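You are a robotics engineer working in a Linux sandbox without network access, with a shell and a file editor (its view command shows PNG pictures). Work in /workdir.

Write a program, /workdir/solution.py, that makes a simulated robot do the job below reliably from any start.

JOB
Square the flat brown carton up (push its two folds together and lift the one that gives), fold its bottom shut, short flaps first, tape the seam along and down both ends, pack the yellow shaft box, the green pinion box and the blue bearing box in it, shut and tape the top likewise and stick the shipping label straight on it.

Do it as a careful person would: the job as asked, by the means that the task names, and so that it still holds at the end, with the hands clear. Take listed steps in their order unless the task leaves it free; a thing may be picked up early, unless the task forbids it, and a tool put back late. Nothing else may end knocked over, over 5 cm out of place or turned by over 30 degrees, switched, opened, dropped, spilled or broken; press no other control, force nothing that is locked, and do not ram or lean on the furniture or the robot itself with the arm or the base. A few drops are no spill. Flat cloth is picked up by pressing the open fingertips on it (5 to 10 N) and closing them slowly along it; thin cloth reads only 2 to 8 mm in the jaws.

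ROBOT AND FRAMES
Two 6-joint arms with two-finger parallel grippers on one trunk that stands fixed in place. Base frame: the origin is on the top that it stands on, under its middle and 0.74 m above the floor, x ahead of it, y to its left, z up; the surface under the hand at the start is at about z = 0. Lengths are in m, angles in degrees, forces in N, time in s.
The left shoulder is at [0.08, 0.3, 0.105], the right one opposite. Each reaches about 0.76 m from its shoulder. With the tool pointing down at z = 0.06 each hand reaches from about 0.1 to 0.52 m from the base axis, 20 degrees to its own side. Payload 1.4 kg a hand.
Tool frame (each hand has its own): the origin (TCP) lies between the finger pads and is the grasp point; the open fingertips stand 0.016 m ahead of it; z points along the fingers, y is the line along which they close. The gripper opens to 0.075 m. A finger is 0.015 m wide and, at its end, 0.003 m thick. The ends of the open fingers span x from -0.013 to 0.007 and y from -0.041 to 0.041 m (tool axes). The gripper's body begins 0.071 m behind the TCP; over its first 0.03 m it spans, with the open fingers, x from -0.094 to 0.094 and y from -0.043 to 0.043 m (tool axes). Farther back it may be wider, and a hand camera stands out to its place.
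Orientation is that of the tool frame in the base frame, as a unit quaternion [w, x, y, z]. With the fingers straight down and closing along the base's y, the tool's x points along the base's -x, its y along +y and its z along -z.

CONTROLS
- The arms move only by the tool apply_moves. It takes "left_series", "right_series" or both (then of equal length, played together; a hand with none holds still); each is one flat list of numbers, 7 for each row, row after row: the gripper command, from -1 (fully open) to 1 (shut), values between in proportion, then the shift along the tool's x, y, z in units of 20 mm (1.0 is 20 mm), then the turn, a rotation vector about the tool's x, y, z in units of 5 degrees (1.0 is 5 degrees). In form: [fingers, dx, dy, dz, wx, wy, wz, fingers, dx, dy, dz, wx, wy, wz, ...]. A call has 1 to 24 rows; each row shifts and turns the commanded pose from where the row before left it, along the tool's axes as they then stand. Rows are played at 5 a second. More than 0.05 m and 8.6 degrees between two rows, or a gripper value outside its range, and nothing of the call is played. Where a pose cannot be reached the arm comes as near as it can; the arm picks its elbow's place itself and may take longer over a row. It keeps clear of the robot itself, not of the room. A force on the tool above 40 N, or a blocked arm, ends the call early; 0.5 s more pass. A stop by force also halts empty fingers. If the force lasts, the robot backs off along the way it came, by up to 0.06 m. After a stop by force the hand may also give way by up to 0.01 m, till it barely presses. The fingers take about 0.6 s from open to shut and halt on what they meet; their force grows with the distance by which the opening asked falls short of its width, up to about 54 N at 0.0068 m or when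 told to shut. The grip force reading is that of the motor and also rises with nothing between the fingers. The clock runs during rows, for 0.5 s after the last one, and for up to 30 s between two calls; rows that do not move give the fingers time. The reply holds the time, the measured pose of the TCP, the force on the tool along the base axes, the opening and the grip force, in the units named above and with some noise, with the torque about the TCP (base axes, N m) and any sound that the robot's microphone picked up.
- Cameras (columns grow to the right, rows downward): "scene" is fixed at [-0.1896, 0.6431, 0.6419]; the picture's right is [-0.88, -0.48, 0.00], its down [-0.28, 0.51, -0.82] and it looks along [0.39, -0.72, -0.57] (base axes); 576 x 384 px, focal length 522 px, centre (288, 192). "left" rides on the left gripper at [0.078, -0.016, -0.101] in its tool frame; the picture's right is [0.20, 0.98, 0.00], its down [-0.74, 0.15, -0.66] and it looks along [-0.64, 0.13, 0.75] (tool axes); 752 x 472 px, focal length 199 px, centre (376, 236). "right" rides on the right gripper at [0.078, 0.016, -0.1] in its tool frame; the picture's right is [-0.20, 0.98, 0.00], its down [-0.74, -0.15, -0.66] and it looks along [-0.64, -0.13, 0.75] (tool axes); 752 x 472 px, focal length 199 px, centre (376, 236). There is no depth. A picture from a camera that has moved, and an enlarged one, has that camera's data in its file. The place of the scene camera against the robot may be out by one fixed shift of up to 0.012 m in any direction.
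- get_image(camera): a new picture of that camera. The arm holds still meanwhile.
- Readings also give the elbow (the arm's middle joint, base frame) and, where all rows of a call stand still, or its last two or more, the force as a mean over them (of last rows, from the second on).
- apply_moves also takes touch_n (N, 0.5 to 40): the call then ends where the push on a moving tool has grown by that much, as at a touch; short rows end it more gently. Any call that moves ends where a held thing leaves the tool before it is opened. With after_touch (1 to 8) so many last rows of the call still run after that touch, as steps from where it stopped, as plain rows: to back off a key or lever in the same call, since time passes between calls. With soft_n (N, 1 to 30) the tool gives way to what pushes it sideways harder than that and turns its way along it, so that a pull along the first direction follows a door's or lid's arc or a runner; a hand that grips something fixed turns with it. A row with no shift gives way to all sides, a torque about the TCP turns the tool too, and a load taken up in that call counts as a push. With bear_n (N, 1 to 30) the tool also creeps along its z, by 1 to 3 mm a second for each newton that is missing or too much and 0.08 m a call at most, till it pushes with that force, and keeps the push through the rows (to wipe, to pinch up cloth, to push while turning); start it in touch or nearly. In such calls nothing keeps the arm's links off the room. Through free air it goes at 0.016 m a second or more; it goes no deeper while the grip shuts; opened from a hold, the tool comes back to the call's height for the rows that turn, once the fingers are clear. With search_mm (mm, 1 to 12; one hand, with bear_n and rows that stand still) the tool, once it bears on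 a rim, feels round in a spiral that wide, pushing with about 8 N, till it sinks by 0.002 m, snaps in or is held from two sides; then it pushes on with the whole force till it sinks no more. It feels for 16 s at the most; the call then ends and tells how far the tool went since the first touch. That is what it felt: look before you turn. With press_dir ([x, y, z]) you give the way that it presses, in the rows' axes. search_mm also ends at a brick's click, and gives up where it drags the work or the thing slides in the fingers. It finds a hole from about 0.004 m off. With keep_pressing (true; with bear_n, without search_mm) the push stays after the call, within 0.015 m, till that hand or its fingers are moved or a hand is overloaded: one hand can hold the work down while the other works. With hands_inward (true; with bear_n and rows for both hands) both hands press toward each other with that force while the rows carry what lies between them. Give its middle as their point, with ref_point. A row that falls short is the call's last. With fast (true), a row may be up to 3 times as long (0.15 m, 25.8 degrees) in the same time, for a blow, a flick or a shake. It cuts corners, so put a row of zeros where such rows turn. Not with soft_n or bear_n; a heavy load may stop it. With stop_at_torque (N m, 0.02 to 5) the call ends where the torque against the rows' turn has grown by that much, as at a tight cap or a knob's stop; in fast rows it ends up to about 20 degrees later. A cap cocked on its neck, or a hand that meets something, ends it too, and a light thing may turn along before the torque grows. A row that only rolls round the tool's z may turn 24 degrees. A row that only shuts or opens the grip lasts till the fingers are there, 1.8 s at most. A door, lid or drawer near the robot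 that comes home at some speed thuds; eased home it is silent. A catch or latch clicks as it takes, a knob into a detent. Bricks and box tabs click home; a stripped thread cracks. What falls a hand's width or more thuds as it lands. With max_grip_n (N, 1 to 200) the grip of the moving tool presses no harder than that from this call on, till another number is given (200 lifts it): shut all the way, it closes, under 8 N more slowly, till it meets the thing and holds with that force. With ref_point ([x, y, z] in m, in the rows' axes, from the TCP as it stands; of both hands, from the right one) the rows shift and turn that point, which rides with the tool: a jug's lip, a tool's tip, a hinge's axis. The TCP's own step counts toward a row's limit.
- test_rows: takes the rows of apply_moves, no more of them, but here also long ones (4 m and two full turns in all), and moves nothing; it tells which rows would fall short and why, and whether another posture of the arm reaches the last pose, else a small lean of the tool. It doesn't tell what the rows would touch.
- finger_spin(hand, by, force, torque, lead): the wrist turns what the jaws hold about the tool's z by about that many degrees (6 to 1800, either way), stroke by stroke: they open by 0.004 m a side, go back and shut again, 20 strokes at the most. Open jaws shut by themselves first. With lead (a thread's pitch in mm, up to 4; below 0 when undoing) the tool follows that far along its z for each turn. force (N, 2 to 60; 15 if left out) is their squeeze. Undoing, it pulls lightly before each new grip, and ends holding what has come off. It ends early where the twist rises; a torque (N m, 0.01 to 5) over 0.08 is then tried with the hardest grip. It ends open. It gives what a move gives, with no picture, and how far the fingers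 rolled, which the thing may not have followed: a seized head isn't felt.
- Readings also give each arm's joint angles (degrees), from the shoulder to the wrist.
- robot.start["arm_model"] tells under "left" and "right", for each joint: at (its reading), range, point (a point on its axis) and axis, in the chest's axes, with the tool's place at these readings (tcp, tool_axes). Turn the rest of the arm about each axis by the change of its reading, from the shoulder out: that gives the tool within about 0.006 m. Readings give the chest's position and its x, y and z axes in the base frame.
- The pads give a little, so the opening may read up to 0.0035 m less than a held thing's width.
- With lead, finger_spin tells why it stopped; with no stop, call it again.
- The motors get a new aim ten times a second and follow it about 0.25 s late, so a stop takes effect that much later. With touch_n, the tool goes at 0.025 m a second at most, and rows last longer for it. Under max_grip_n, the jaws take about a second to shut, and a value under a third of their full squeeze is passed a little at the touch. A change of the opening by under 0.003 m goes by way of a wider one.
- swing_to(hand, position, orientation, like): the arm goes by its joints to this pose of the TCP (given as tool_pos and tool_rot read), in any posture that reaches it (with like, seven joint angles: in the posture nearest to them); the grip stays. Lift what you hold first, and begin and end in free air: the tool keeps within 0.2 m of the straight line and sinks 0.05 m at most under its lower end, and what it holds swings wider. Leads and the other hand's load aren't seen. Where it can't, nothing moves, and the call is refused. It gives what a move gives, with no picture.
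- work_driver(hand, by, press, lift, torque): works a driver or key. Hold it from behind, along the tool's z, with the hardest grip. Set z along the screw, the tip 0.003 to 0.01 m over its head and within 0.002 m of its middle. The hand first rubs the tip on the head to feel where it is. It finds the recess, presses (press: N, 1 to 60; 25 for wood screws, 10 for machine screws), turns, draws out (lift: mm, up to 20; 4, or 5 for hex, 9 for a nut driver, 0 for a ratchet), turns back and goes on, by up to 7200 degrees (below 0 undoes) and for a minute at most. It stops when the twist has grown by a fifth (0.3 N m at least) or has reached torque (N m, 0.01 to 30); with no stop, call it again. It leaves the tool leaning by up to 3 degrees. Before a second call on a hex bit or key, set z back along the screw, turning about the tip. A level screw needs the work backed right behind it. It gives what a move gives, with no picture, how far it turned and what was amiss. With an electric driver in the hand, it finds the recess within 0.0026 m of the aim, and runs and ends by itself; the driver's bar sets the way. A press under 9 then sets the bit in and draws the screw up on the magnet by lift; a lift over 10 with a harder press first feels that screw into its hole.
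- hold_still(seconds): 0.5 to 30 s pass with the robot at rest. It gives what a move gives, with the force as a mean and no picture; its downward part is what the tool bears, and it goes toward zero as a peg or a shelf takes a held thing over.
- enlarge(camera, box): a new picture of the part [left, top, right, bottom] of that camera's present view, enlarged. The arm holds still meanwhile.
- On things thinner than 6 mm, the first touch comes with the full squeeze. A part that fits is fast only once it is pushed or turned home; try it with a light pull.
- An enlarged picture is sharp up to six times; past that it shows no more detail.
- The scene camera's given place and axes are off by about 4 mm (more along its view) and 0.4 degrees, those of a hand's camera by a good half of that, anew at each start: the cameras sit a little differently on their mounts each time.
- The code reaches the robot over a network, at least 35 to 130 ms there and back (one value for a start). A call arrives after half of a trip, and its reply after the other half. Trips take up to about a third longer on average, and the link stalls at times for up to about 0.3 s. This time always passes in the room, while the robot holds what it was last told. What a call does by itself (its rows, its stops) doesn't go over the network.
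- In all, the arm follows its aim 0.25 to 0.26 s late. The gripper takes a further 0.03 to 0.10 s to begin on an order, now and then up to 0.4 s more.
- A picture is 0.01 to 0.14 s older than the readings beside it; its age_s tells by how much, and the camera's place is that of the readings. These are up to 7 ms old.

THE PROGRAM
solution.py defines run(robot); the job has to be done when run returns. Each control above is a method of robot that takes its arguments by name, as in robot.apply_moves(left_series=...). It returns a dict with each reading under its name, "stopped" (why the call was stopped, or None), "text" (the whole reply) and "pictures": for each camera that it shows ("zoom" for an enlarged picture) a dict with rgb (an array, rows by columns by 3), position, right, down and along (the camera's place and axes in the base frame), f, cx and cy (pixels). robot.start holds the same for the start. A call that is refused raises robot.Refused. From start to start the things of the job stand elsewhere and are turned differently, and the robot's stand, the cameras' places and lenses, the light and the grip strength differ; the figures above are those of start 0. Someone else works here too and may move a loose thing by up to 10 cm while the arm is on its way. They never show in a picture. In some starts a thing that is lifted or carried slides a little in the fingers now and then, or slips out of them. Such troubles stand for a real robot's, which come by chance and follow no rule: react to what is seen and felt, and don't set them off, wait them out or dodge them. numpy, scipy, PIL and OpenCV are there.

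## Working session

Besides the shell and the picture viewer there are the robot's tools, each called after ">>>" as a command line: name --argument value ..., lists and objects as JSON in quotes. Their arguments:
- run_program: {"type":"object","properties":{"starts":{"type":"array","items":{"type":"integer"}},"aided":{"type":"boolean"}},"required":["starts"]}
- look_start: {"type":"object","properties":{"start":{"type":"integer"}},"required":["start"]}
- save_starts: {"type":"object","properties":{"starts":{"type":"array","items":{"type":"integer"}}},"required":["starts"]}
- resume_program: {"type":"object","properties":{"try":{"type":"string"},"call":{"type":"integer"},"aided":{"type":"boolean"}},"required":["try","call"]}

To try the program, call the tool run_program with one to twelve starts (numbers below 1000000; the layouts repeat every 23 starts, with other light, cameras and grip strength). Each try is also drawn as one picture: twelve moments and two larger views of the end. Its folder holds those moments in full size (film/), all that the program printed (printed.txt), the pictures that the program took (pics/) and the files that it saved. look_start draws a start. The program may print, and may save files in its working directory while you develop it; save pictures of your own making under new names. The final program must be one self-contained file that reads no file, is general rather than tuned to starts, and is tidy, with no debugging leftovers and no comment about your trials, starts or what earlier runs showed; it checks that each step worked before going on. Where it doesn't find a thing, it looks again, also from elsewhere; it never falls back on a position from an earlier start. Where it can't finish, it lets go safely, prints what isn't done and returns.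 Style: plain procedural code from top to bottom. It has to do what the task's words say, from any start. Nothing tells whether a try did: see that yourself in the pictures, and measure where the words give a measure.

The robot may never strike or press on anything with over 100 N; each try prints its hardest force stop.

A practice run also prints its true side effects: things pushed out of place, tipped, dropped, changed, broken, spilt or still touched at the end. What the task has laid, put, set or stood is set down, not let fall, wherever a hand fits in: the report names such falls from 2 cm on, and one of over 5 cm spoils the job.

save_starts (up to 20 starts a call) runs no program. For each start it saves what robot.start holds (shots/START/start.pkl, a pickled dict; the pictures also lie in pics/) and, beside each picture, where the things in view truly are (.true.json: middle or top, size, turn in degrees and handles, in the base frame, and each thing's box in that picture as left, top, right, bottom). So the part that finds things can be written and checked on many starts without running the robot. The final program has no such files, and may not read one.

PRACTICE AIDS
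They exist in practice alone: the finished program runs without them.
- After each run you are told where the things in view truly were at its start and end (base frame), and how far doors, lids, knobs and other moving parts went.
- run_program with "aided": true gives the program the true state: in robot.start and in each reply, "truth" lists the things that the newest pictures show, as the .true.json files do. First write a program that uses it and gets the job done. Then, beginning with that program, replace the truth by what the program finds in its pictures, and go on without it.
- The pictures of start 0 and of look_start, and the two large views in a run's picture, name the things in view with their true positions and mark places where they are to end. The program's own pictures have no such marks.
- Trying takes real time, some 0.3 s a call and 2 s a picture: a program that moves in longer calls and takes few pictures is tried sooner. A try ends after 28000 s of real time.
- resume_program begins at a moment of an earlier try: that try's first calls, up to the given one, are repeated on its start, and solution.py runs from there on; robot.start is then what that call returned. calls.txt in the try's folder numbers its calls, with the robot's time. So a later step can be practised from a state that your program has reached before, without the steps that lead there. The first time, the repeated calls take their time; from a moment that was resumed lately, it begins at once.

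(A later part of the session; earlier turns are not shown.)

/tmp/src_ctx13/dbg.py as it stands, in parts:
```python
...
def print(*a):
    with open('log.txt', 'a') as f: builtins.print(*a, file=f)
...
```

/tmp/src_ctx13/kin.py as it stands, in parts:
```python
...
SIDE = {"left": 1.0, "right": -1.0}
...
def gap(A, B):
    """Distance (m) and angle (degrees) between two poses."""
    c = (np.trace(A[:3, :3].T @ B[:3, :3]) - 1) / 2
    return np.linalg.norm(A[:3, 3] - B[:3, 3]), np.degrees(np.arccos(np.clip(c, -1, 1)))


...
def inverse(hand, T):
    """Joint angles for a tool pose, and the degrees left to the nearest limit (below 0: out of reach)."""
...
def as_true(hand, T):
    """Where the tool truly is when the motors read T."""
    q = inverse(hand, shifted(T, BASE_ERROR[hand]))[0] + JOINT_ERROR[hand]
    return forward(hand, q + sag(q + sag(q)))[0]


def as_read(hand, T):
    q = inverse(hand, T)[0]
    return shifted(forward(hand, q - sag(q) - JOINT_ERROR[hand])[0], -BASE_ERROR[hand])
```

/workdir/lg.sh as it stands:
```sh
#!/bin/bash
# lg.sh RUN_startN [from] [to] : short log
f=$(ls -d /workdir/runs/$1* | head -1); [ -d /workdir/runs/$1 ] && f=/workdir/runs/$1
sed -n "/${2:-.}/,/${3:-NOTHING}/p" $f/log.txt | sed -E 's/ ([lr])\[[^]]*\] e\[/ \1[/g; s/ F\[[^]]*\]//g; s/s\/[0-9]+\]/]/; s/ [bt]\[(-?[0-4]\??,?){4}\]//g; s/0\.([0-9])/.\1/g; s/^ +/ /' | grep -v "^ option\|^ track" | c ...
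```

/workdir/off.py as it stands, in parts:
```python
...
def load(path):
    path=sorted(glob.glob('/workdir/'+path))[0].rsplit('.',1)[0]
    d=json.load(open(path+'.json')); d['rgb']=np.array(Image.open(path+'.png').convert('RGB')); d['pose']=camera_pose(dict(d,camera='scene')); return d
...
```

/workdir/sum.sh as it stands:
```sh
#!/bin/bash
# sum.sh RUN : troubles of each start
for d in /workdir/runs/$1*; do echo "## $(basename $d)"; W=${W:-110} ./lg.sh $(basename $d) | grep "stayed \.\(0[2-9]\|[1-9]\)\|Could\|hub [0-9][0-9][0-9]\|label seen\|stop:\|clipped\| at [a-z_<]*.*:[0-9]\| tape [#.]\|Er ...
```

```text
truly, at the start (base frame, m): yellow shaft box middle [0.38, -0.093, 0.017], turned 98.0 degrees; flat brown carton inside top [0.28, 0.205, 0.089], turned 90.0 degrees; green pinion box middle [0.285, -0.07, 0.015], turned 102.0 degrees; blue bearing box middle [0.175, 0.026, 0.01], turned 40.0 degrees; shipping label middle [0.092, 0.6, 0.075], turned 90.0 degrees; flat brown carton back bottom flap middle [0.329, 0.375, 0.012], turned to 0.0 degrees (shut 90.0, open 0.0); flat brown carton front bottom flap middle [0.329, 0.205, 0.002], turned to 0.0 degrees (shut 90.0, open 0.0); flat brown carton left bottom flap middle [0.325, 0.17, 0.009], turned to 0.0 degrees (shut 90.0, open 0.0); flat brown carton back wall middle [0.235, 0.375, 0.012], turned to 178.0 degrees (shut 90.0, open 0.0); flat brown carton left wall middle [0.235, 0.17, 0.009], turned to 2.0 degrees (shut 90.0, open 0.0); flat brown carton back top flap middle [0.141, 0.375, 0.012], turned to 0.0 degrees (shut 90.0, open 0.0); flat brown carton front top flap middle [0.141, 0.205, 0.002], turned to 0.0 degrees (shut 90.0, open 0.0); flat brown carton left top flap middle [0.145,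 0.17, 0.009], turned to 0.0 degrees (shut 90.0, open 0.0); red tape gun middle [0.28, 0.686, 0.029], turned -82.0 degrees
truly, at the end (base frame, m): flat brown carton middle [0.283, -0.075, 0.052], turned -155.0 degrees; shipping label middle [0.251, -0.033, 0.105], turned -65.0 degrees; flat brown carton left top flap middle [0.317, 0.036, 0.099], turned to 89.8 degrees (shut 90.0, open 0.0); flat brown carton back top flap middle [0.225, 0.043, 0.103], turned to 90.0 degrees (shut 90.0, open 0.0); flat brown carton front top flap middle [0.264, -0.035, 0.103], turned to 90.1 degrees (shut 90.0, open 0.0); flat brown carton back wall middle [0.207, 0.082, 0.052], turned to 91.0 degrees (shut 90.0, open 0.0); flat brown carton right top flap middle [0.173, -0.029, 0.099], turned to 89.8 degrees (shut 90.0, open 0.0); flat brown carton left wall middle [0.356, 0.055, 0.052], turned to 89.0 degrees (shut 90.0, open 0.0)
truly, parts that move: flat brown carton back bottom flap turns from 90 (shut) to 0 (open) degrees: 0 at the start, 0 to 90.3 on the way, 90 at the end; flat brown carton front bottom flap turns from 90 (shut) to 0 (open) degrees: 0 at the start, 0 to 90.3 on the way, 90 at the end; flat brown carton left bottom flap turns from 90 (shut) to 0 (open) degrees: 0 at the start, 0 to 146.9 on the way, 89.7 at the end; flat brown carton back wall turns from 90 (shut) to 0 (open) degrees: 178 at the start, 45 to 178 on the way, 91 at the end; flat brown carton left wall turns from 90 (shut) to 0 (open) degrees: 2 at the start, 2 to 135 on the way, 89 at the end; flat brown carton back top flap turns from 90 (shut) to 0 (open) degrees: 0 at the start, -1 to 90.3 on the way, 90 at the end; flat brown carton front top flap turns from 90 (shut) to 0 (open) degrees: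 0 at the start, 0 to 90.3 on the way, 90.1 at the end; flat brown carton left top flap turns from 90 (shut) to 0 (open) degrees: 0 at the start, 0 to 124 on the way, 89.8 at the end

start 102: the program ran to its end; ended at 861 s after 513 calls; force stops 0; side effects: none; picture: runs/074_start102/film.png
truly, at the start (base frame, m): flat brown carton middle [0.235, 0.155, 0.002], turned 90.0 degrees; yellow shaft box middle [0.13, -0.134, 0.017], turned -11.0 degrees; flat brown carton inside top [0.28, 0.155, 0.089], turned 90.0 degrees; green pinion box middle [0.375, -0.13, 0.015], turned 85.0 degrees; blue bearing box middle [0.262, -0.043, 0.01], turned -55.0 degrees; shipping label middle [0.092, 0.55, 0.075], turned 90.0 degrees; flat brown carton back bottom flap middle [0.329, 0.325, 0.012], turned to 0.0 degrees (shut 90.0, open 0.0); flat brown carton front bottom flap middle [0.329, 0.155, 0.002], turned to 0.0 degrees (shut 90.0, open 0.0); flat brown carton back wall middle [0.235, 0.325, 0.012], turned to 178.0 degrees (shut 90.0, open 0.0); flat brown carton left bottom flap middle [0.325, 0.12, 0.009], turned to 0.0 degrees (shut 90.0, open 0.0); flat brown carton left wall middle [0.235, 0.12, 0.009], turned to 2.0 degrees (shut 90.0, open 0.0); flat brown carton back top flap middle [0.141, 0.325, 0.012], turned to 0.0 degrees (shut 90.0, open 0.0); flat brown carton front top flap middle [0.141, 0.155, 0.002], turned to 0.0 degrees (shut 90.0, open 0.0); flat brown carton left top flap middle [0.145, 0.12, 0.009], turned to 0.0 degrees (shut 90.0, open 0.0); red tape gun middle [0.28, 0.636, 0.029], turned -82.0 degrees; label feeder middle [0.059, 0.55, 0.038], turned 90.0 degrees
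truly, at the end (base frame, m): flat brown carton middle [0.277, -0.076, 0.052], turned -156.0 degrees; shipping label middle [0.24, -0.034, 0.105], turned -65.0 degrees; flat brown carton front top flap middle [0.26, -0.037, 0.103], turned to 90.2 degrees (shut 90.0, open 0.0); flat brown carton left top flap middle [0.312, 0.033, 0.099], turned to 89.9 degrees (shut 90.0, open 0.0); flat brown carton back top flap middle [0.22, 0.041, 0.103], turned to 90.0 degrees (shut 90.0, open 0.0); flat brown carton right top flap middle [0.168, -0.029, 0.099], turned to 89.9 degrees (shut 90.0, open 0.0); flat brown carton back wall middle [0.202, 0.08, 0.052], turned to 91.5 degrees (shut 90.0, open 0.0); flat brown carton left wall middle [0.351, 0.052, 0.052], turned to 88.5 degrees (shut 90.0, open 0.0)
truly, parts that move: flat brown carton back bottom flap turns from 90 (shut) to 0 (open) degrees: 0 at the start, 0 to 90.3 on the way, 90 at the end; flat brown carton front bottom flap turns from 90 (shut) to 0 (open) degrees: 0 at the start, 0 to 90.3 on the way, 90 at the end; flat brown carton back wall turns from 90 (shut) to 0 (open) degrees: 178 at the start, 45 to 178 on the way, 91.5 at the end; flat brown carton left bottom flap turns from 90 (shut) to 0 (open) degrees: 0 at the start, 0 to 147.9 on the way, 89.7 at the end; flat brown carton left wall turns from 90 (shut) to 0 (open) degrees: 2 at the start, 2 to 135 on the way, 88.5 at the end; flat brown carton back top flap turns from 90 (shut) to 0 (open) degrees: 0 at the start, -1.4 to 90.3 on the way, 90 at the end; flat brown carton front top flap turns from 90 (shut) to 0 (open) degrees: 0 at the start, -0.2 to 90.3 on the way, 90.2 at the end; flat brown carton left top flap turns from 90 (shut) to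 0 (open) degrees: 0 at the start, 0 to 126.1 on the way, 89.9 at the end

start 103: the program ran to its end; ended at 654 s after 434 calls; force stops 0; side effects: none; picture: runs/074_start103/film.png
truly, at the start (base frame, m): yellow shaft box middle [0.23, -0.067, 0.017], turned 133.0 degrees; flat brown carton inside top [0.23, 0.155, 0.089], turned 90.0 degrees; green pinion box middle [0.283, -0.255, 0.015], turned -67.0 degrees; blue bearing box middle [0.162, -0.211, 0.01], turned 132.0 degrees; shipping label middle [0.042, 0.55, 0.075], turned 90.0 degrees; flat brown carton back bottom flap middle [0.279, 0.325, 0.012], turned to 0.0 degrees (shut 90.0, open 0.0); flat brown carton front bottom flap middle [0.279, 0.155, 0.002], turned to 0.0 degrees (shut 90.0, open 0.0); flat brown carton back wall middle [0.185, 0.325, 0.012], turned to 178.0 degrees (shut 90.0, open 0.0); flat brown carton left bottom flap middle [0.275, 0.12, 0.009], turned to 0.0 degrees (shut 90.0, open 0.0); flat brown carton left wall middle [0.185, 0.12, 0.009], turned to 2.0 degrees (shut 90.0, open 0.0); flat brown carton back top flap middle [0.091, 0.325, 0.012], turned to 0.0 degrees (shut 90.0, open 0.0); flat brown carton front top flap middle [0.091, 0.155, 0.002], turned to 0.0 degrees (shut 90.0, open 0.0); flat brown carton left top flap middle [0.095, 0.12, 0.009], turned to 0.0 degrees (shut 90.0, open 0.0); red tape gun middle [0.23, 0.636, 0.029], turned -82.0 degrees
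truly, at the end (base frame, m): flat brown carton middle [0.287, -0.08, 0.052], turned -156.0 degrees; yellow shaft box middle [0.262, 0.05, 0.024], turned 25.0 degrees; flat brown carton inside top [0.251, -0.001, 0.008], turned -156.0 degrees; green pinion box middle [0.327, -0.007, 0.022], turned 116.0 degrees; blue bearing box middle [0.271, -0.033, 0.014], turned -66.0 degrees; shipping label middle [0.042, 0.55, 0.075], turned 90.0 degrees; flat brown carton left top flap middle [0.359, 0.047, 0.142], turned to 1.1 degrees (shut 90.0, open 0.0); flat brown carton left wall middle [0.36, 0.048, 0.052], turned to 88.0 degrees (shut 90.0, open 0.0); flat brown carton back top flap middle [0.21, 0.076, 0.146], turned to -0.5 degrees (shut 90.0, open 0.0); flat brown carton front top flap middle [0.286, -0.08, 0.146], turned to 0.9 degrees (shut 90.0, open 0.0); flat brown carton left bottom flap middle [0.321, 0.029, 0.006], turned to 89.9 degrees (shut 90.0, open 0.0); flat brown carton back wall middle [0.21, 0.076, 0.052], turned to 92.0 degrees (shut 90.0, open 0.0); flat brown carton front bottom flap middle [0.269, -0.041, 0.002], turned to 90.2 degrees (shut 90.0, open 0.0); flat brown carton back bottom flap middle [0.228, 0.036, 0.002], turned to 90.0 degrees (shut 90.0, open 0.0); flat brown carton right top flap middle [0.136, -0.053, 0.142], turned to -1.5 degrees (shut 90.0, open 0.0); flat brown carton right bottom flap middle [0.176, -0.033, 0.006], turned to 89.9 degrees (shut 90.0, open 0.0)
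truly, parts that move: flat brown carton back bottom flap turns from 90 (shut) to 0 (open) degrees: 0 at the start, 0 to 90.3 on the way, 90 at the end; flat brown carton front bottom flap turns from 90 (shut) to 0 (open) degrees: 0 at the start, 0 to 90.3 on the way, 90.2 at the end; flat brown carton back wall turns from 90 (shut) to 0 (open) degrees: 178 at the start, 45 to 178 on the way, 92 at the end; flat brown carton left bottom flap turns from 90 (shut) to 0 (open) degrees: 0 at the start, 0 to 148 on the way, 89.9 at the end; flat brown carton left wall turns from 90 (shut) to 0 (open) degrees: 2 at the start, 2 to 135 on the way, 88 at the end; flat brown carton back top flap turns from 90 (shut) to 0 (open) degrees: 0 at the start, -1.3 to 0.1 on the way, -0.5 at the end; flat brown carton front top flap turns from 90 (shut) to 0 (open) degrees: 0 at the start, 0 to 3.4 on the way, 0.9 at the end; flat brown carton left top flap turns from 90 (shut) to 0 (open) degrees: 0 at the start, 0 to 3.5 on the way, 1.1 at the end

start 106: the program ran to its end; ended at 877 s after 524 calls; force stops 0; side effects: none; picture: runs/074_start106/film.png
truly, at the start (base frame, m): flat brown carton middle [0.185, 0.155, 0.002], turned 90.0 degrees; yellow shaft box middle [0.157, -0.061, 0.017], turned -165.0 degrees; flat brown carton inside top [0.23, 0.155, 0.089], turned 90.0 degrees; green pinion box middle [0.156, -0.228, 0.015], turned -81.0 degrees; blue bearing box middle [0.285, -0.07, 0.01], turned 96.0 degrees; shipping label middle [0.042, 0.55, 0.075], turned 90.0 degrees; flat brown carton back bottom flap middle [0.279, 0.325, 0.012], turned to 0.0 degrees (shut 90.0, open 0.0); flat brown carton front bottom flap middle [0.279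, 0.155, 0.002], turned to 0.0 degrees (shut 90.0, open 0.0); flat brown carton back wall middle [0.185, 0.325, 0.012], turned to 178.0 degrees (shut 90.0, open 0.0); flat brown carton left bottom flap middle [0.275, 0.12, 0.009], turned to 0.0 degrees (shut 90.0, open 0.0); flat brown carton left wall middle [0.185, 0.12, 0.009], turned to 2.0 degrees (shut 90.0, open 0.0); flat brown carton back top flap middle [0.091, 0.325, 0.012], turned to 0.0 degrees (shut 90.0, open 0.0); flat brown carton front top flap middle [0.091, 0.155, 0.002], turned to 0.0 degrees (shut 90.0, open 0.0); red tape gun middle [0.23, 0.636, 0.029], turned -82.0 degrees; flat brown carton left top flap middle [0.095, 0.12, 0.009], turned to 0.0 degrees (shut 90.0, open 0.0)
truly, at the end (base frame, m): flat brown carton middle [0.282, -0.077, 0.052], turned -156.0 degrees; shipping label middle [0.247, -0.036, 0.105], turned -64.0 degrees; flat brown carton front top flap middle [0.264, -0.037, 0.103], turned to 90.1 degrees (shut 90.0, open 0.0); flat brown carton left top flap middle [0.315, 0.032, 0.099], turned to 89.8 degrees (shut 90.0, open 0.0); flat brown carton back top flap middle [0.222, 0.04, 0.103], turned to 90.0 degrees (shut 90.0, open 0.0); flat brown carton right top flap middle [0.17, -0.03, 0.099], turned to 89.8 degrees (shut 90.0, open 0.0); flat brown carton back wall middle [0.204, 0.079, 0.052], turned to 92.3 degrees (shut 90.0, open 0.0); flat brown carton left wall middle [0.354, 0.051, 0.052], turned to 87.7 degrees (shut 90.0, open 0.0)
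truly, parts that move: flat brown carton back bottom flap turns from 90 (shut) to 0 (open) degrees: 0 at the start, 0 to 90.3 on the way, 90 at the end; flat brown carton front bottom flap turns from 90 (shut) to 0 (open) degrees: 0 at the start, 0 to 90.3 on the way, 90 at the end; flat brown carton back wall turns from 90 (shut) to 0 (open) degrees: 178 at the start, 45 to 178 on the way, 92.3 at the end; flat brown carton left bottom flap turns from 90 (shut) to 0 (open) degrees: 0 at the start, 0 to 148.1 on the way, 89.8 at the end; flat brown carton left wall turns from 90 (shut) to 0 (open) degrees: 2 at the start, 2 to 135 on the way, 87.7 at the end; flat brown carton back top flap turns from 90 (shut) to 0 (open) degrees: 0 at the start, -1.5 to 90.3 on the way, 90 at the end; flat brown carton front top flap turns from 90 (shut) to 0 (open) degrees: 0 at the start, 0 to 90.3 on the way, 90.1 at the end; flat brown carton left top flap turns from 90 (shut) to 0 (open) degrees: 0 at the start, 0 to 126.5 on the way, 89.8 at the end

start 107: the program ran to its end; ended at 965 s after 563 calls; force stops 0; side effects: none; picture: runs/074_start107/film.png
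truly, at the start (base frame, m): flat brown carton middle [0.235, 0.205, 0.002], turned 90.0 degrees; yellow shaft box middle [0.323, 0.015, 0.017], turned 2.0 degrees; flat brown carton inside top [0.28, 0.205, 0.089], turned 90.0 degrees; green pinion box middle [0.379, -0.182, 0.015], turned -117.0 degrees; blue bearing box middle [0.176, -0.156, 0.01], turned -129.0 degrees; shipping label middle [0.092, 0.6, 0.075], turned 90.0 degrees; flat brown carton back bottom flap middle [0.329, 0.375, 0.012], turned to 0.0 degrees (shut 90.0, open 0.0); flat brown carton front bottom flap middle [0.329, 0.205, 0.002], turned to 0.0 degrees (shut 90.0, open 0.0); flat brown carton left bottom flap middle [0.325, 0.17, 0.009], turned to 0.0 degrees (shut 90.0, open 0.0); flat brown carton back wall middle [0.235, 0.375, 0.012], turned to 178.0 degrees (shut 90.0, open 0.0); flat brown carton left wall middle [0.235, 0.17, 0.009], turned to 2.0 degrees (shut 90.0, open 0.0); flat brown carton back top flap middle [0.141, 0.375, 0.012], turned to 0.0 degrees (shut 90.0, open 0.0); flat brown carton front top flap middle [0.141, 0.205, 0.002], turned to 0.0 degrees (shut 90.0, open 0.0); flat brown carton left top flap middle [0.145, 0.17, 0.009], turned to 0.0 degrees (shut 90.0, open 0.0); red tape gun middle [0.28, 0.686, 0.029], turned -82.0 degrees
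truly, at the end (base frame, m): flat brown carton middle [0.278, -0.078, 0.052], turned -156.0 degrees; shipping label middle [0.248, -0.038, 0.105], turned -63.0 degrees; flat brown carton front top flap middle [0.26, -0.039, 0.103], turned to 90.2 degrees (shut 90.0, open 0.0); flat brown carton back top flap middle [0.22, 0.038, 0.103], turned to 90.0 degrees (shut 90.0, open 0.0); flat brown carton left top flap middle [0.312, 0.031, 0.099], turned to 89.9 degrees (shut 90.0, open 0.0); flat brown carton right top flap middle [0.168, -0.032, 0.099], turned to 89.9 degrees (shut 90.0, open 0.0); flat brown carton back wall middle [0.202, 0.078, 0.052], turned to 91.6 degrees (shut 90.0, open 0.0); flat brown carton left wall middle [0.351, 0.05, 0.052], turned to 88.4 degrees (shut 90.0, open 0.0)
truly, parts that move: flat brown carton back bottom flap turns from 90 (shut) to 0 (open) degrees: 0 at the start, -0.1 to 90.3 on the way, 90 at the end; flat brown carton front bottom flap turns from 90 (shut) to 0 (open) degrees: 0 at the start, 0 to 90.3 on the way, 90 at the end; flat brown carton left bottom flap turns from 90 (shut) to 0 (open) degrees: 0 at the start, 0 to 153.1 on the way, 89.8 at the end; flat brown carton back wall turns from 90 (shut) to 0 (open) degrees: 178 at the start, 45 to 178 on the way, 91.6 at the end; flat brown carton left wall turns from 90 (shut) to 0 (open) degrees: 2 at the start, 2 to 135 on the way, 88.4 at the end; flat brown carton back top flap turns from 90 (shut) to 0 (open) degrees: 0 at the start, -1.5 to 90.3 on the way, 90 at the end; flat brown carton front top flap turns from 90 (shut) to 0 (open) degrees: 0 at the start, 0 to 90.3 on the way, 90.2 at the end; flat brown carton left top flap turns from 90 (shut) to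 0 (open) degrees: 0 at the start, 0 to 128.2 on the way, 89.9 at the end

start 108: the program ran to its end; ended at 1041 s after 603 calls; force stops 0; side effects: none; picture: runs/074_start108/film.png
truly, at the start (base frame, m): yellow shaft box middle [0.186, -0.221, 0.017], turned -93.0 degrees; green pinion box middle [0.11, -0.139, 0.015], turned 66.0 degrees; shipping label middle [0.042, 0.55, 0.075], turned 90.0 degrees; flat brown carton back bottom flap middle [0.279, 0.325, 0.012], turned to 0.0 degrees (shut 90.0, open 0.0); flat brown carton right bottom flap middle [0.275, 0.36, 0.005], turned to -0.0 degrees (shut 90.0, open 0.0); flat brown carton front bottom flap middle [0.279, 0.155, 0.002], turned to 0.0 degrees (shut 90.0, open 0.0); flat brown carton back wall middle [0.185, 0.325, 0.012], turned to 178.0 degrees (shut 90.0, open 0.0); flat brown carton left bottom flap middle [0.275, 0.12, 0.009], turned to 0.0 degrees (shut 90.0, open 0.0); flat brown carton right wall middle [0.185, 0.36, 0.005], turned to 2.0 degrees (shut 90.0, open 0.0); flat brown carton left wall middle [0.185, 0.12, 0.009], turned to 2.0 degrees (shut 90.0, open 0.0); flat brown carton back top flap middle [0.091, 0.325, 0.012], turned to 0.0 degrees (shut 90.0, open 0.0); flat brown carton front top flap middle [0.091, 0.155, 0.002], turned to 0.0 degrees (shut 90.0, open 0.0); red tape gun middle [0.23, 0.636, 0.029], turned -82.0 degrees; flat brown carton left top flap middle [0.095, 0.12, 0.009], turned to 0.0 degrees (shut 90.0, open 0.0)
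truly, at the end (base frame, m): flat brown carton middle [0.277, -0.075, 0.052], turned -155.0 degrees; shipping label middle [0.241, -0.028, 0.105], turned -63.0 degrees; flat brown carton left top flap middle [0.31, 0.036, 0.099], turned to 89.9 degrees (shut 90.0, open 0.0); flat brown carton front top flap middle [0.258, -0.036, 0.103], turned to 90.2 degrees (shut 90.0, open 0.0); flat brown carton back top flap middle [0.218, 0.042, 0.103], turned to 89.9 degrees (shut 90.0, open 0.0); flat brown carton back wall middle [0.2, 0.081, 0.052], turned to 91.1 degrees (shut 90.0, open 0.0); flat brown carton right top flap middle [0.167, -0.03, 0.099], turned to 89.9 degrees (shut 90.0, open 0.0); flat brown carton left wall middle [0.348, 0.055, 0.052], turned to 88.9 degrees (shut 90.0, open 0.0)
truly, parts that move: flat brown carton back bottom flap turns from 90 (shut) to 0 (open) degrees: 0 at the start, 0 to 90.3 on the way, 90 at the end; flat brown carton right bottom flap turns from 90 (shut) to 0 (open) degrees: -0 at the start, -0 to 146.6 on the way, 89.8 at the end; flat brown carton front bottom flap turns from 90 (shut) to 0 (open) degrees: 0 at the start, 0 to 90.3 on the way, 90 at the end; flat brown carton back wall turns from 90 (shut) to 0 (open) degrees: 178 at the start, 45 to 178 on the way, 91.1 at the end; flat brown carton left bottom flap turns from 90 (shut) to 0 (open) degrees: 0 at the start, 0 to 148.2 on the way, 89.8 at the end; flat brown carton right wall turns from 90 (shut) to 0 (open) degrees: 2 at the start, 2 to 92.1 on the way, 88.9 at the end; flat brown carton left wall turns from 90 (shut) to 0 (open) degrees: 2 at the start, 2 to 135 on the way, 88.9 at the end; flat brown carton back top flap turns from 90 (shut) to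 0 (open) degrees: 0 at the start, -1.4 to 90.3 on the way, 89.9 at the end

start 110: the program ran to its end; ended at 865 s after 512 calls; force stops 0; side effects: none; picture: runs/074_start110/film.png
truly, at the start (base frame, m): flat brown carton middle [0.235, 0.205, 0.002], turned 90.0 degrees; yellow shaft box middle [0.118, -0.111, 0.017], turned -150.0 degrees; flat brown carton inside top [0.28, 0.205, 0.089], turned 90.0 degrees; green pinion box middle [0.227, 0.028, 0.015], turned 129.0 degrees; blue bearing box middle [0.348, -0.197, 0.01], turned -6.0 degrees; shipping label middle [0.092, 0.6, 0.075], turned 90.0 degrees; flat brown carton back bottom flap middle [0.329, 0.375, 0.012], turned to 0.0 degrees (shut 90.0, open 0.0); flat brown carton front bottom flap middle [0.329, 0.205, 0.002], turned to 0.0 degrees (shut 90.0, open 0.0); flat brown carton left bottom flap middle [0.325, 0.17, 0.009], turned to 0.0 degrees (shut 90.0, open 0.0); flat brown carton back wall middle [0.235, 0.375, 0.012], turned to 178.0 degrees (shut 90.0, open 0.0); flat brown carton left wall middle [0.235, 0.17, 0.009], turned to 2.0 degrees (shut 90.0, open 0.0); flat brown carton back top flap middle [0.141, 0.375, 0.012], turned to 0.0 degrees (shut 90.0, open 0.0); flat brown carton front top flap middle [0.141, 0.205, 0.002], turned to 0.0 degrees (shut 90.0, open 0.0); flat brown carton left top flap middle [0.145, 0.17, 0.009], turned to 0.0 degrees (shut 90.0, open 0.0); red tape gun middle [0.28, 0.686, 0.029], turned -82.0 degrees
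truly, at the end (base frame, m): flat brown carton middle [0.284, -0.072, 0.052], turned -157.0 degrees; shipping label middle [0.249, -0.029, 0.105], turned -67.0 degrees; flat brown carton back top flap middle [0.227, 0.046, 0.103], turned to 90.0 degrees (shut 90.0, open 0.0); flat brown carton left top flap middle [0.32, 0.036, 0.099], turned to 89.9 degrees (shut 90.0, open 0.0); flat brown carton front top flap middle [0.267, -0.032, 0.103], turned to 90.2 degrees (shut 90.0, open 0.0); flat brown carton back wall middle [0.21, 0.086, 0.052], turned to 92.3 degrees (shut 90.0, open 0.0); flat brown carton left wall middle [0.359, 0.054, 0.052], turned to 87.7 degrees (shut 90.0, open 0.0); flat brown carton right top flap middle [0.174, -0.022, 0.099], turned to 89.9 degrees (shut 90.0, open 0.0)
truly, parts that move: flat brown carton back bottom flap turns from 90 (shut) to 0 (open) degrees: 0 at the start, 0 to 90.3 on the way, 90 at the end; flat brown carton front bottom flap turns from 90 (shut) to 0 (open) degrees: 0 at the start, 0 to 90.3 on the way, 90 at the end; flat brown carton left bottom flap turns from 90 (shut) to 0 (open) degrees: 0 at the start, 0 to 148.3 on the way, 89.7 at the end; flat brown carton back wall turns from 90 (shut) to 0 (open) degrees: 178 at the start, 45 to 178 on the way, 92.3 at the end; flat brown carton left wall turns from 90 (shut) to 0 (open) degrees: 2 at the start, 2 to 135 on the way, 87.7 at the end; flat brown carton back top flap turns from 90 (shut) to 0 (open) degrees: 0 at the start, -0.9 to 90.3 on the way, 90 at the end; flat brown carton front top flap turns from 90 (shut) to 0 (open) degrees: 0 at the start, 0 to 90.3 on the way, 90.2 at the end; flat brown carton left top flap turns from 90 (shut) to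 0 (open) degrees: 0 at the start, 0 to 121.6 on the way, 89.9 at the end

start 112: the program ran to its end; ended at 843 s after 511 calls; force stops 0; side effects: none; picture: runs/074_start112/film.png
truly, at the start (base frame, m): flat brown carton middle [0.185, 0.155, 0.002], turned 90.0 degrees; yellow shaft box middle [0.224, -0.195, 0.017], turned -66.0 degrees; flat brown carton inside top [0.23, 0.155, 0.089], turned 90.0 degrees; green pinion box middle [0.148, -0.038, 0.015], turned 133.0 degrees; blue bearing box middle [0.319, -0.009, 0.01], turned -179.0 degrees; shipping label middle [0.042, 0.55, 0.075], turned 90.0 degrees; flat brown carton back bottom flap middle [0.279, 0.325, 0.012], turned to 0.0 degrees (shut 90.0, open 0.0); flat brown carton front bottom flap middle [0.279, 0.155, 0.002], turned to 0.0 degrees (shut 90.0, open 0.0); flat brown carton back wall middle [0.185, 0.325, 0.012], turned to 178.0 degrees (shut 90.0, open 0.0); flat brown carton left bottom flap middle [0.275, 0.12, 0.009], turned to 0.0 degrees (shut 90.0, open 0.0); flat brown carton left wall middle [0.185, 0.12, 0.009], turned to 2.0 degrees (shut 90.0, open 0.0); flat brown carton back top flap middle [0.091, 0.325, 0.012], turned to 0.0 degrees (shut 90.0, open 0.0); flat brown carton front top flap middle [0.091, 0.155, 0.002], turned to 0.0 degrees (shut 90.0, open 0.0); flat brown carton left top flap middle [0.095, 0.12, 0.009], turned to 0.0 degrees (shut 90.0, open 0.0); red tape gun middle [0.23, 0.636, 0.029], turned -82.0 degrees
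truly, at the end (base frame, m): flat brown carton middle [0.278, -0.081, 0.052], turned -155.0 degrees; shipping label middle [0.247, -0.04, 0.105], turned -62.0 degrees; flat brown carton front top flap middle [0.26, -0.041, 0.103], turned to 90.2 degrees (shut 90.0, open 0.0); flat brown carton back top flap middle [0.22, 0.036, 0.103], turned to 90.0 degrees (shut 90.0, open 0.0); flat brown carton left top flap middle [0.312, 0.029, 0.099], turned to 89.9 degrees (shut 90.0, open 0.0); flat brown carton right top flap middle [0.168, -0.035, 0.099], turned to 89.9 degrees (shut 90.0, open 0.0); flat brown carton back wall middle [0.202, 0.076, 0.052], turned to 91.4 degrees (shut 90.0, open 0.0); flat brown carton left wall middle [0.351, 0.048, 0.052], turned to 88.6 degrees (shut 90.0, open 0.0)
truly, parts that move: flat brown carton back bottom flap turns from 90 (shut) to 0 (open) degrees: 0 at the start, 0 to 90.3 on the way, 90 at the end; flat brown carton front bottom flap turns from 90 (shut) to 0 (open) degrees: 0 at the start, 0 to 90.3 on the way, 90 at the end; flat brown carton back wall turns from 90 (shut) to 0 (open) degrees: 178 at the start, 45 to 178 on the way, 91.4 at the end; flat brown carton left bottom flap turns from 90 (shut) to 0 (open) degrees: 0 at the start, 0 to 147.7 on the way, 89.7 at the end; flat brown carton left wall turns from 90 (shut) to 0 (open) degrees: 2 at the start, 2 to 135 on the way, 88.6 at the end; flat brown carton back top flap turns from 90 (shut) to 0 (open) degrees: 0 at the start, -1.5 to 90.3 on the way, 90 at the end; flat brown carton front top flap turns from 90 (shut) to 0 (open) degrees: 0 at the start, 0 to 90.3 on the way, 90.2 at the end; flat brown carton left top flap turns from 90 (shut) to 0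 (open) degrees: 0 at the start, 0 to 127.2 on the way, 89.9 at the end

start 113: the program ran to its end; ended at 842 s after 507 calls; force stops 0; side effects: none; picture: runs/074_start113/film.png
truly, at the start (base frame, m): flat brown carton middle [0.185, 0.155, 0.002], turned 90.0 degrees; yellow shaft box middle [0.137, -0.092, 0.017], turned -89.0 degrees; flat brown carton inside top [0.23, 0.155, 0.089], turned 90.0 degrees; blue bearing box middle [0.325, -0.089, 0.01], turned 13.0 degrees; shipping label middle [0.042, 0.55, 0.075], turned 90.0 degrees; flat brown carton back bottom flap middle [0.279, 0.325, 0.012], turned to 0.0 degrees (shut 90.0, open 0.0); flat brown carton front bottom flap middle [0.279, 0.155, 0.002], turned to 0.0 degrees (shut 90.0, open 0.0); flat brown carton back wall middle [0.185, 0.325, 0.012], turned to 178.0 degrees (shut 90.0, open 0.0); flat brown carton left bottom flap middle [0.275, 0.12, 0.009], turned to 0.0 degrees (shut 90.0, open 0.0); flat brown carton left wall middle [0.185, 0.12, 0.009], turned to 2.0 degrees (shut 90.0, open 0.0); flat brown carton back top flap middle [0.091, 0.325, 0.012], turned to 0.0 degrees (shut 90.0, open 0.0); flat brown carton front top flap middle [0.091, 0.155, 0.002], turned to 0.0 degrees (shut 90.0, open 0.0); red tape gun middle [0.23, 0.636, 0.029], turned -82.0 degrees; flat brown carton left top flap middle [0.095, 0.12, 0.009], turned to 0.0 degrees (shut 90.0, open 0.0)
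truly, at the end (base frame, m): flat brown carton middle [0.283, -0.075, 0.052], turned -155.0 degrees; shipping label middle [0.245, -0.031, 0.105], turned -64.0 degrees; flat brown carton left top flap middle [0.316, 0.035, 0.099], turned to 89.9 degrees (shut 90.0, open 0.0); flat brown carton back top flap middle [0.224, 0.041, 0.103], turned to 90.0 degrees (shut 90.0, open 0.0); flat brown carton front top flap middle [0.265, -0.036, 0.103], turned to 90.2 degrees (shut 90.0, open 0.0); flat brown carton back wall middle [0.206, 0.081, 0.052], turned to 91.7 degrees (shut 90.0, open 0.0); flat brown carton left wall middle [0.355, 0.054, 0.052], turned to 88.3 degrees (shut 90.0, open 0.0); flat brown carton right top flap middle [0.173, -0.029, 0.099], turned to 89.9 degrees (shut 90.0, open 0.0)
truly, parts that move: flat brown carton back bottom flap turns from 90 (shut) to 0 (open) degrees: 0 at the start, 0 to 90.3 on the way, 90 at the end; flat brown carton front bottom flap turns from 90 (shut) to 0 (open) degrees: 0 at the start, 0 to 90.3 on the way, 90 at the end; flat brown carton back wall turns from 90 (shut) to 0 (open) degrees: 178 at the start, 45 to 178 on the way, 91.7 at the end; flat brown carton left bottom flap turns from 90 (shut) to 0 (open) degrees: 0 at the start, 0 to 152.5 on the way, 89.7 at the end; flat brown carton left wall turns from 90 (shut) to 0 (open) degrees: 2 at the start, 2 to 135 on the way, 88.3 at the end; flat brown carton back top flap turns from 90 (shut) to 0 (open) degrees: 0 at the start, -1.3 to 90.3 on the way, 90 at the end; flat brown carton front top flap turns from 90 (shut) to 0 (open) degrees: 0 at the start, 0 to 90.3 on the way, 90.2 at the end; flat brown carton left top flap turns from 90 (shut) to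 0 (open) degrees: 0 at the start, 0 to 122.1 on the way, 89.9 at the end
```

```bash
cd /workdir && C=1300 ./sum.sh 074
```

```text
## 074_start101
tape #+.#+;tape #+;label seen [ 97. 107.] [100.  77.] .0 7783;Done.;

## 074_start102
tape #+.#+;tape #+;label seen [ 97. 104.] [ 76. 100.] .0 7760;Done.;

## 074_start103
tape #+.#+..#+;Could not pack the boxes: the blue bearing box is nowhere to be seen.;at pack:1716 look_inside:1693 search:1139;Could not pack the boxes: the blue bearing box is nowhere to be seen.;at pack:1716 look_inside:1693 search:1139;Could not pack the boxes: the blue bearing box is nowhere to be seen.;at pack:1716 look_inside:1693 search:1139;Not done: pack the boxes, fold the top shut, tape the top, stick the label on, put things back;

## 074_start106
tape #+;clipped right [ .221 -.32   .257] [-10. -33.  97.  87.   5.   9.] .5;tape #+..#+;label seen [ 96. 110.] [ 77. 102.] -1.2 7819;Done.;

## 074_start107
hub 325 2677 2173 2099;2  tape #+;label seen [104. 108.] [ 77. 101.] -1.6 7735;Done.;

## 074_start108
tape #+;hub 344 2810 2383 1766;hub 426 2657 2070 1924;hub 282 2521 2055 1914;stop: aside -.011;tape #+;label seen [ 99. 100.] [ 76. 100.] -.7 7592;Done.;

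## 074_start110
hub 106 2422 2755 1269;tape #+;tape #+.#+;label seen [ 92. 101.] [101.  76.] .0 7786;Done.;

## 074_start112
tape #+.#+;tape #+;label seen [102. 108.] [ 77. 101.] -5.4 7771;Done.;

## 074_start113
tape #+;stayed .024 2403;tape #+.#+;label seen [92. 99.] [ 78. 101.] .0 7903;Done.;

## 074_start92
TEXT 128 left hand out of reach, approached as far as the arm can: row 5 (row 5: the arm would meet the robot;stop: left hand out of reach, approached as far as the arm can: row 5 (row 5: the arm would meet the robot's ;2  tape #+;label seen [100. 122.] [105.  72.] 4.0 7230;Done.;

## 074_start97
TEXT 204 the left upper arm leant on something, up to 4 N;3  stop: (left hand): the arm was blocked;Could not tape the bottom: the left arm met something on its way.;at tape_seam:2128 with_gun:2085 bring_gun:2042 travel:626;stop: (left hand): the arm was blocked;tape #+.#+.#+;3  stop: (left hand): the arm was blocked;Could not tape the top: the left arm met something on its way.;at tape_seam:2128 with_gun:2085 bring_gun:2042 travel:626;5  stop: (left hand): the arm was blocked;Could not tape the top: the roller has run off the seam.;at tape_seam:2128 with_gun:2085 lay_tape:2050 stick:2004 roll:1994;hub 179 2521 2154 1860;stayed .336 3421;Could not tape the top: the carton has been moved.;at tape_seam:2128 with_gun:2085 lay_tape:2049 hold_down:2023 carton_stayed:1303;Not done: tape the top, stick the label on, put things back;

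## 074_start99
tape #+;tape #+.#+;label seen [ 91. 102.] [ 79. 103.] -1.5 8071;Done.;
```

```bash
cd /workdir && grep -h "inside" runs/07[134]*/log.txt | awk '{a[$2]=a[$2]" "$NF} END{for(k in a) print k,a[k]}'; W=120 ./lg.sh 074_start103 "inside yellow" "trouble" | head -14; W=140 ./lg.sh 074_start97 "fold the bottom shut" "hold:" | head -30; cat > /tmp/b.py <<'P'
exec(open('/workdir/off.py').read())
R=pickle.load(open('runs/074_start97/rec.pkl','rb'))
for i,(h,c,A,T,F,M,why) in enumerate(R):
    if why and 'blocked' in why:
        print(h[0],round(c),A[:3,3].round(3),inverse(h,A)[0].round().astype(int),round(inverse(h,A)[1]),(inverse(h,T)[0]-inverse(h,A)[0]).round().astype(int),np.round(F).astype(int),why[:20])
P
python3 /tmp/b.py
```

```text
yellow  0.47 0.61 0.57 0.54 0.53 0.55 0.56 0.59 0.52 0.59 0.56 0.61 0.64 0.52 0.53 0.59 0.66 0.51 0.6 0.59 0.52 0.56 0.56 0.47 0.57 0.44 0.58 0.49 0.49 0.52 0.53 0.64
pack:1716  search:1139 search:1139 search:1139
blue  0.21 0.39 0.23 0.33 0.42 0.33 0.36 0.36 0.4 0.37 0.23 0.37 0.4 0.34 0.28 0.33 0.42 0.37 0.33 0.38 0.03 0.05 0.05 0.39 0.42 0.22 0.42 0.02 0.22 0.32 0.4 0.38
green  0.0 0.05 0.01 0.51 0.52 0.46 0.57 0.0 0.55 0.08 0.0 0.03 0.16 0.49 0.14 0.0 0.01 0.09 0.06 0.0 0.0 0.0 0.0 0.0 0.0 0.01 0.06 0.0 0.0 0.51 0.03 0.2
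 inside yellow shaft box .52
 inside green pinion box .0
 saw green pinion box right [ .331 -.002] .55 err [4 5] -.4
 inside blue bearing box .03
 saw blue bearing box right [ .257 -.005] .24 err [-14  28] 2.3
 saw blue bearing box right [ .274 -.032] .43 err [3 1] .1
 saw blue bearing box right [ .271 -.035] .44 err [ 0 -2] .2
Could not pack the boxes: the blue bearing box is nowhere to be seen.
 at pack:1716 look_inside:1693 search:1139
== call 369: trouble
 inside yellow shaft box .56
 inside green pinion box .0
 saw green pinion box right [ .331 -.003] .55 err [4 4] -1.0
 inside blue bearing box .05
== call 228: fold the bottom shut
 saw tape gun left [.213 .538] .91 err [-2 10] .5
 settle left .012 .9
 stop: stopped in row 21 (left hand): the arm was blocked; the commanded pose is now the measured one
 stop: stopped in row 18 (left hand): the arm was blocked; the commanded pose is now the measured one
 stop: stopped in row 2 (left hand): the arm was blocked; the commanded pose is now the measured one
Could not tape the bottom: the left arm met something on its way.
 at tape_seam:2128 with_gun:2085 bring_gun:2042 travel:626
== call 241: trouble
 saw tape gun left [.21  .522] .92 err [-2 11] 1.0
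 settle left .031 2.9
 carton .93 c87 err [ 1 -3  0] [ 0  0 -1] c-1.7
 carton .91 c87 err [ 1 -3  0] [0 0 0] c-1.7
 saw tape gun left [.21  .521] .91 err [-2  9] .9
 hub 0 2202 2273 1764
[453] hold: r[31 42 72] 18d | K[.249 .006 .136] yaw27 up-z~0 c89 b[90,89,90,90]
l 381 [0.348 0.113 0.634] [-43 -13  64  12  29  34] 35 [0 0 0 0 0 0] [ 1  0 -3] stopped in row 21 (l
l 386 [ 0.109 -0.085  0.331] [-96 -23 117   0  34  10] 53 [0 0 0 0 0 0] [ 0  0 -3] stopped in row 18 (l
l 387 [ 0.108 -0.081  0.333] [-96 -24 119  -2  34  10] 53 [0 0 0 0 0 0] [ 0  0 -4] stopped in row 2 (le
l 455 [ 0.122 -0.074  0.298] [-93 -26 125  -4  32  10] 50 [0 0 0 0 0 0] [ 1  0 -3] stopped in row 3 (le
r 455 [0.327 0.041 0.223] [48 -1 99 28 12  9] 59 [0 0 0 0 0 0] [-1  1  3] stopped in row 3 (le
l 747 [0.324 0.083 0.602] [-48 -20  81   2  26  37] 39 [0 0 0 0 0 0] [ 1  1 -3] stopped in row 21 (l
l 752 [ 0.1   -0.073  0.246] [-95 -26 134  -9  30  12] 41 [0 0 0 0 0 0] [ 0  0 -4] stopped in row 18 (l
l 753 [ 0.099 -0.069  0.24 ] [-95 -27 136 -10  29  12] 39 [ 0  0  0 -1  0  1] [ 0  2 -2] stopped in row 2 (le
l 760 [ 0.504 -0.007  0.295] [-33   8  93   0   4  34] 80 [0 0 0 0 0 0] [ 0  0 -4] stopped in row 21 (l
l 808 [0.325 0.08  0.598] [-48 -20  82   2  27  37] 39 [0 0 0 0 0 0] [ 2  0 -3] stopped in row 21 (l
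l 813 [ 0.097 -0.076  0.245] [-96 -25 134 -10  31  12] 41 [0 0 0 0 0 0] [ 0  0 -3] stopped in row 18 (l
l 822 [ 0.111 -0.066  0.225] [-92 -28 141 -15  27  12] 34 [0 0 0 0 0 0] [ 0  1 -2] stopped in row 3 (le
r 822 [0.324 0.043 0.133] [51 13 92 40  6  8] 47 [0 0 0 0 0 0] [0 0 2] stopped in row 3 (le
l 825 [ 0.113 -0.064  0.224] [-92 -28 141 -15  27  12] 34 [0 0 0 0 0 0] [ 0  1 -4] stopped in row 9 (le
r 825 [0.33  0.05  0.134] [51 14 92 38  6  8] 49 [0 0 0 0 0 0] [ 0 -1  4] stopped in row 9 (le
```

```bash
cd /workdir; cat > /tmp/b.py <<'P'
exec(open('/workdir/off.py').read())
for d in sorted(glob.glob('runs/07[34]_*')):
    S=pickle.load(open(d+'/snaps.pkl','rb')); R=pickle.load(open(d+'/rec.pkl','rb'))
    V=[pickle.loads(S[n]) for n in sorted(S)]; out=[]
    told={v['AIM']['left'].tobytes():v for v in V if v.get('WEIGHT',{}).get('left')}
    two={c for h,c,*_ in R if h=='right'}
    for h,c,A,T,F,M,why in R:
        v=told.get(A.tobytes())
        if h=='left' and v and c not in two and A[2,3]>0.2:
            for k in ('JOINT_ERROR','BASE_ERROR'): globals()[k].update(v[k])
            g=gap(v['TOLD']['left'],as_read(h,T))
            out.append('X' if why else f"{1000*g[0]:.0f}/{g[1]:.1f}")
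    print(d[5:],*out[:10])
P
python3 /tmp/b.py
```

```text
073_start69 33/8.0
073_start70 39/8.3 45/9.0
073_start71 34/8.4 36/8.6
073_start72 37/8.0 X 39/8.5
073_start73 40/8.7 36/8.3 41/9.2
073_start75 37/8.0 39/8.1
073_start77 41/8.6 40/8.6
073_start81 32/8.4 32/8.3
073_start82 32/8.8 41/9.1 45/9.7
073_start86 33/8.5 38/8.6
073_start88 35/8.5 14/0.7 36/8.0 36/8.5 34/6.8 38/8.5
073_start91 39/8.4 45/9.2
074_start101 38/8.4 39/8.5
074_start102 36/8.3 36/8.8
074_start103 40/8.8
074_start106 34/7.8 43/9.5
074_start107 33/8.1 44/9.4 44/9.5
074_start108 43/8.4 42/8.5 39/8.5 40/9.0 42/8.8
074_start110 36/8.8 38/9.1
074_start112 42/8.9 42/8.7
074_start113 39/8.1 40/8.7
074_start92 31/7.8 36/8.2
074_start97 X X X 46/9.9 X X X X X X
074_start99 37/8.5 36/8.7
```

```bash
cd /workdir && cat > /tmp/b.py <<'P'
exec(open('/workdir/off.py').read())
rows=[]
for d in sorted(glob.glob('runs/07[134]_*')):
    S=pickle.load(open(d+'/snaps.pkl','rb')); R=pickle.load(open(d+'/rec.pkl','rb'))
    V=[pickle.loads(S[n]) for n in sorted(S)]
    told={(h,v['AIM'][h].tobytes()):v for v in V for h in SIDE if v.get('AIM')}
    for h,c,A,T,F,M,why in R:
        v=told.get((h,A.tobytes()))
        if v and not why:
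            for k in ('JOINT_ERROR','BASE_ERROR'): globals()[k].update(v[k])
            Rd=as_read(h,T); g=gap(v['TOLD'][h],Rd); dq=inverse(h,v['AIM'][h])[0]*0+inverse(h,as_true(h,v['TOLD'][h]))[0]-inverse(h,T)[0]
            rows.append((1000*g[0],g[1],np.linalg.norm(F),np.linalg.norm(M),bool(v['WEIGHT'][h]),np.abs(dq).max(),int(d.split('start')[1]),c))
A=np.array(rows)
for lo,hi in ((0,3),(3,4),(4,5),(5,6),(6,8),(8,10),(10,30)):
    for w in (0,1):
        B=A[(A[:,2]>=lo)&(A[:,2]<hi)&(A[:,4]==w)]
        if len(B): print(lo,hi,w,len(B),'mm',np.sort(B[:,0])[::-1][:5].round(),'deg',np.sort(B[:,1])[::-1][:5].round(1),'dq',np.sort(B[:,5])[::-1][:5].round(1))
P
python3 /tmp/b.py; grep -n "^23[4-9] \|^240 " runs/074_start97/calls.txt | cut -c1-200; head -3 runs/074_start97/calls.txt | cut -c1-200; ls runs/074_start97
```

```text
0 3 0 4381 mm [36. 32. 29. 28. 27.] deg [9.6 8.3 7.4 6.8 6.6] dq [18.2 10.   8.5  8.2  7.3]
0 3 1 489 mm [45. 45. 45. 44. 44.] deg [9.7 9.7 9.5 9.5 9.5] dq [7.4 7.2 7.2 7.2 6.9]
3 4 0 1391 mm [45. 38. 34. 33. 32.] deg [10.4  8.3  8.3  7.7  7.2] dq [21.8  7.9  7.4  7.1  6.9]
3 4 1 351 mm [47. 47. 45. 45. 45.] deg [12.1 11.6 10.9 10.2  9.9] dq [8.3 8.2 7.4 7.4 7.4]
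4 5 0 889 mm [40. 36. 35. 34. 34.] deg [8.2 8.1 7.9 7.8 7.6] dq [9.3 9.1 7.9 6.8 6.7]
4 5 1 369 mm [46. 44. 44. 44. 43.] deg [12.5 12.3 12.  11.9  9.9] dq [8.5 7.4 7.  6.7 6.6]
5 6 0 476 mm [48. 42. 41. 41. 41.] deg [11.1 10.4  9.9  9.4  9.2] dq [9.2 7.7 7.6 7.4 7.1]
5 6 1 315 mm [47. 46. 46. 44. 44.] deg [13.4 13.1 12.4 12.1 12.1] dq [9.  8.5 8.5 7.9 7.3]
6 8 0 598 mm [67. 58. 57. 54. 52.] deg [14.2 12.1 11.7 11.3 11.2] dq [10.9 10.2  9.9  9.8  9.7]
6 8 1 531 mm [48. 47. 47. 46. 46.] deg [13.9 13.4 13.1 13.1 13.1] dq [9.2 9.  9.  8.8 8.7]
8 10 0 641 mm [92. 92. 92. 92. 92.] deg [19.9 19.9 19.9 19.9 19.5] dq [12.7 12.7 12.7 12.7 12.6]
8 10 1 132 mm [70. 49. 47. 47. 46.] deg [12.8 12.4 12.2 12.  12. ] dq [14.6  7.4  7.2  7.2  7. ]
10 30 0 2109 mm [95. 95. 95. 94. 94.] deg [20.9 20.9 20.9 20.7 20.6] dq [14.7 14.7 14.7 14.6 14.5]
10 30 1 9 mm [54. 43. 33. 28. 28.] deg [12.8 12.6 11.7 11.4 10.3] dq [8.9 8.  7.2 6.5 6.2]
234:234 367.8 s hold_still
235:235 367.8 s get_image
236:236 370.0 s apply_moves
237:237 370.0 s get_image
238:238 375.6 s apply_moves
239:239 380.9 s apply_moves
240:240 385.7 s apply_moves
1 1.4 s apply_moves
2 2.2 s apply_moves
3 3.2 s hold_still
calls.txt
film
film.png
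log.txt
pics
pics.pkl
printed.txt
rec.pkl
snaps.pkl
solution.py
```

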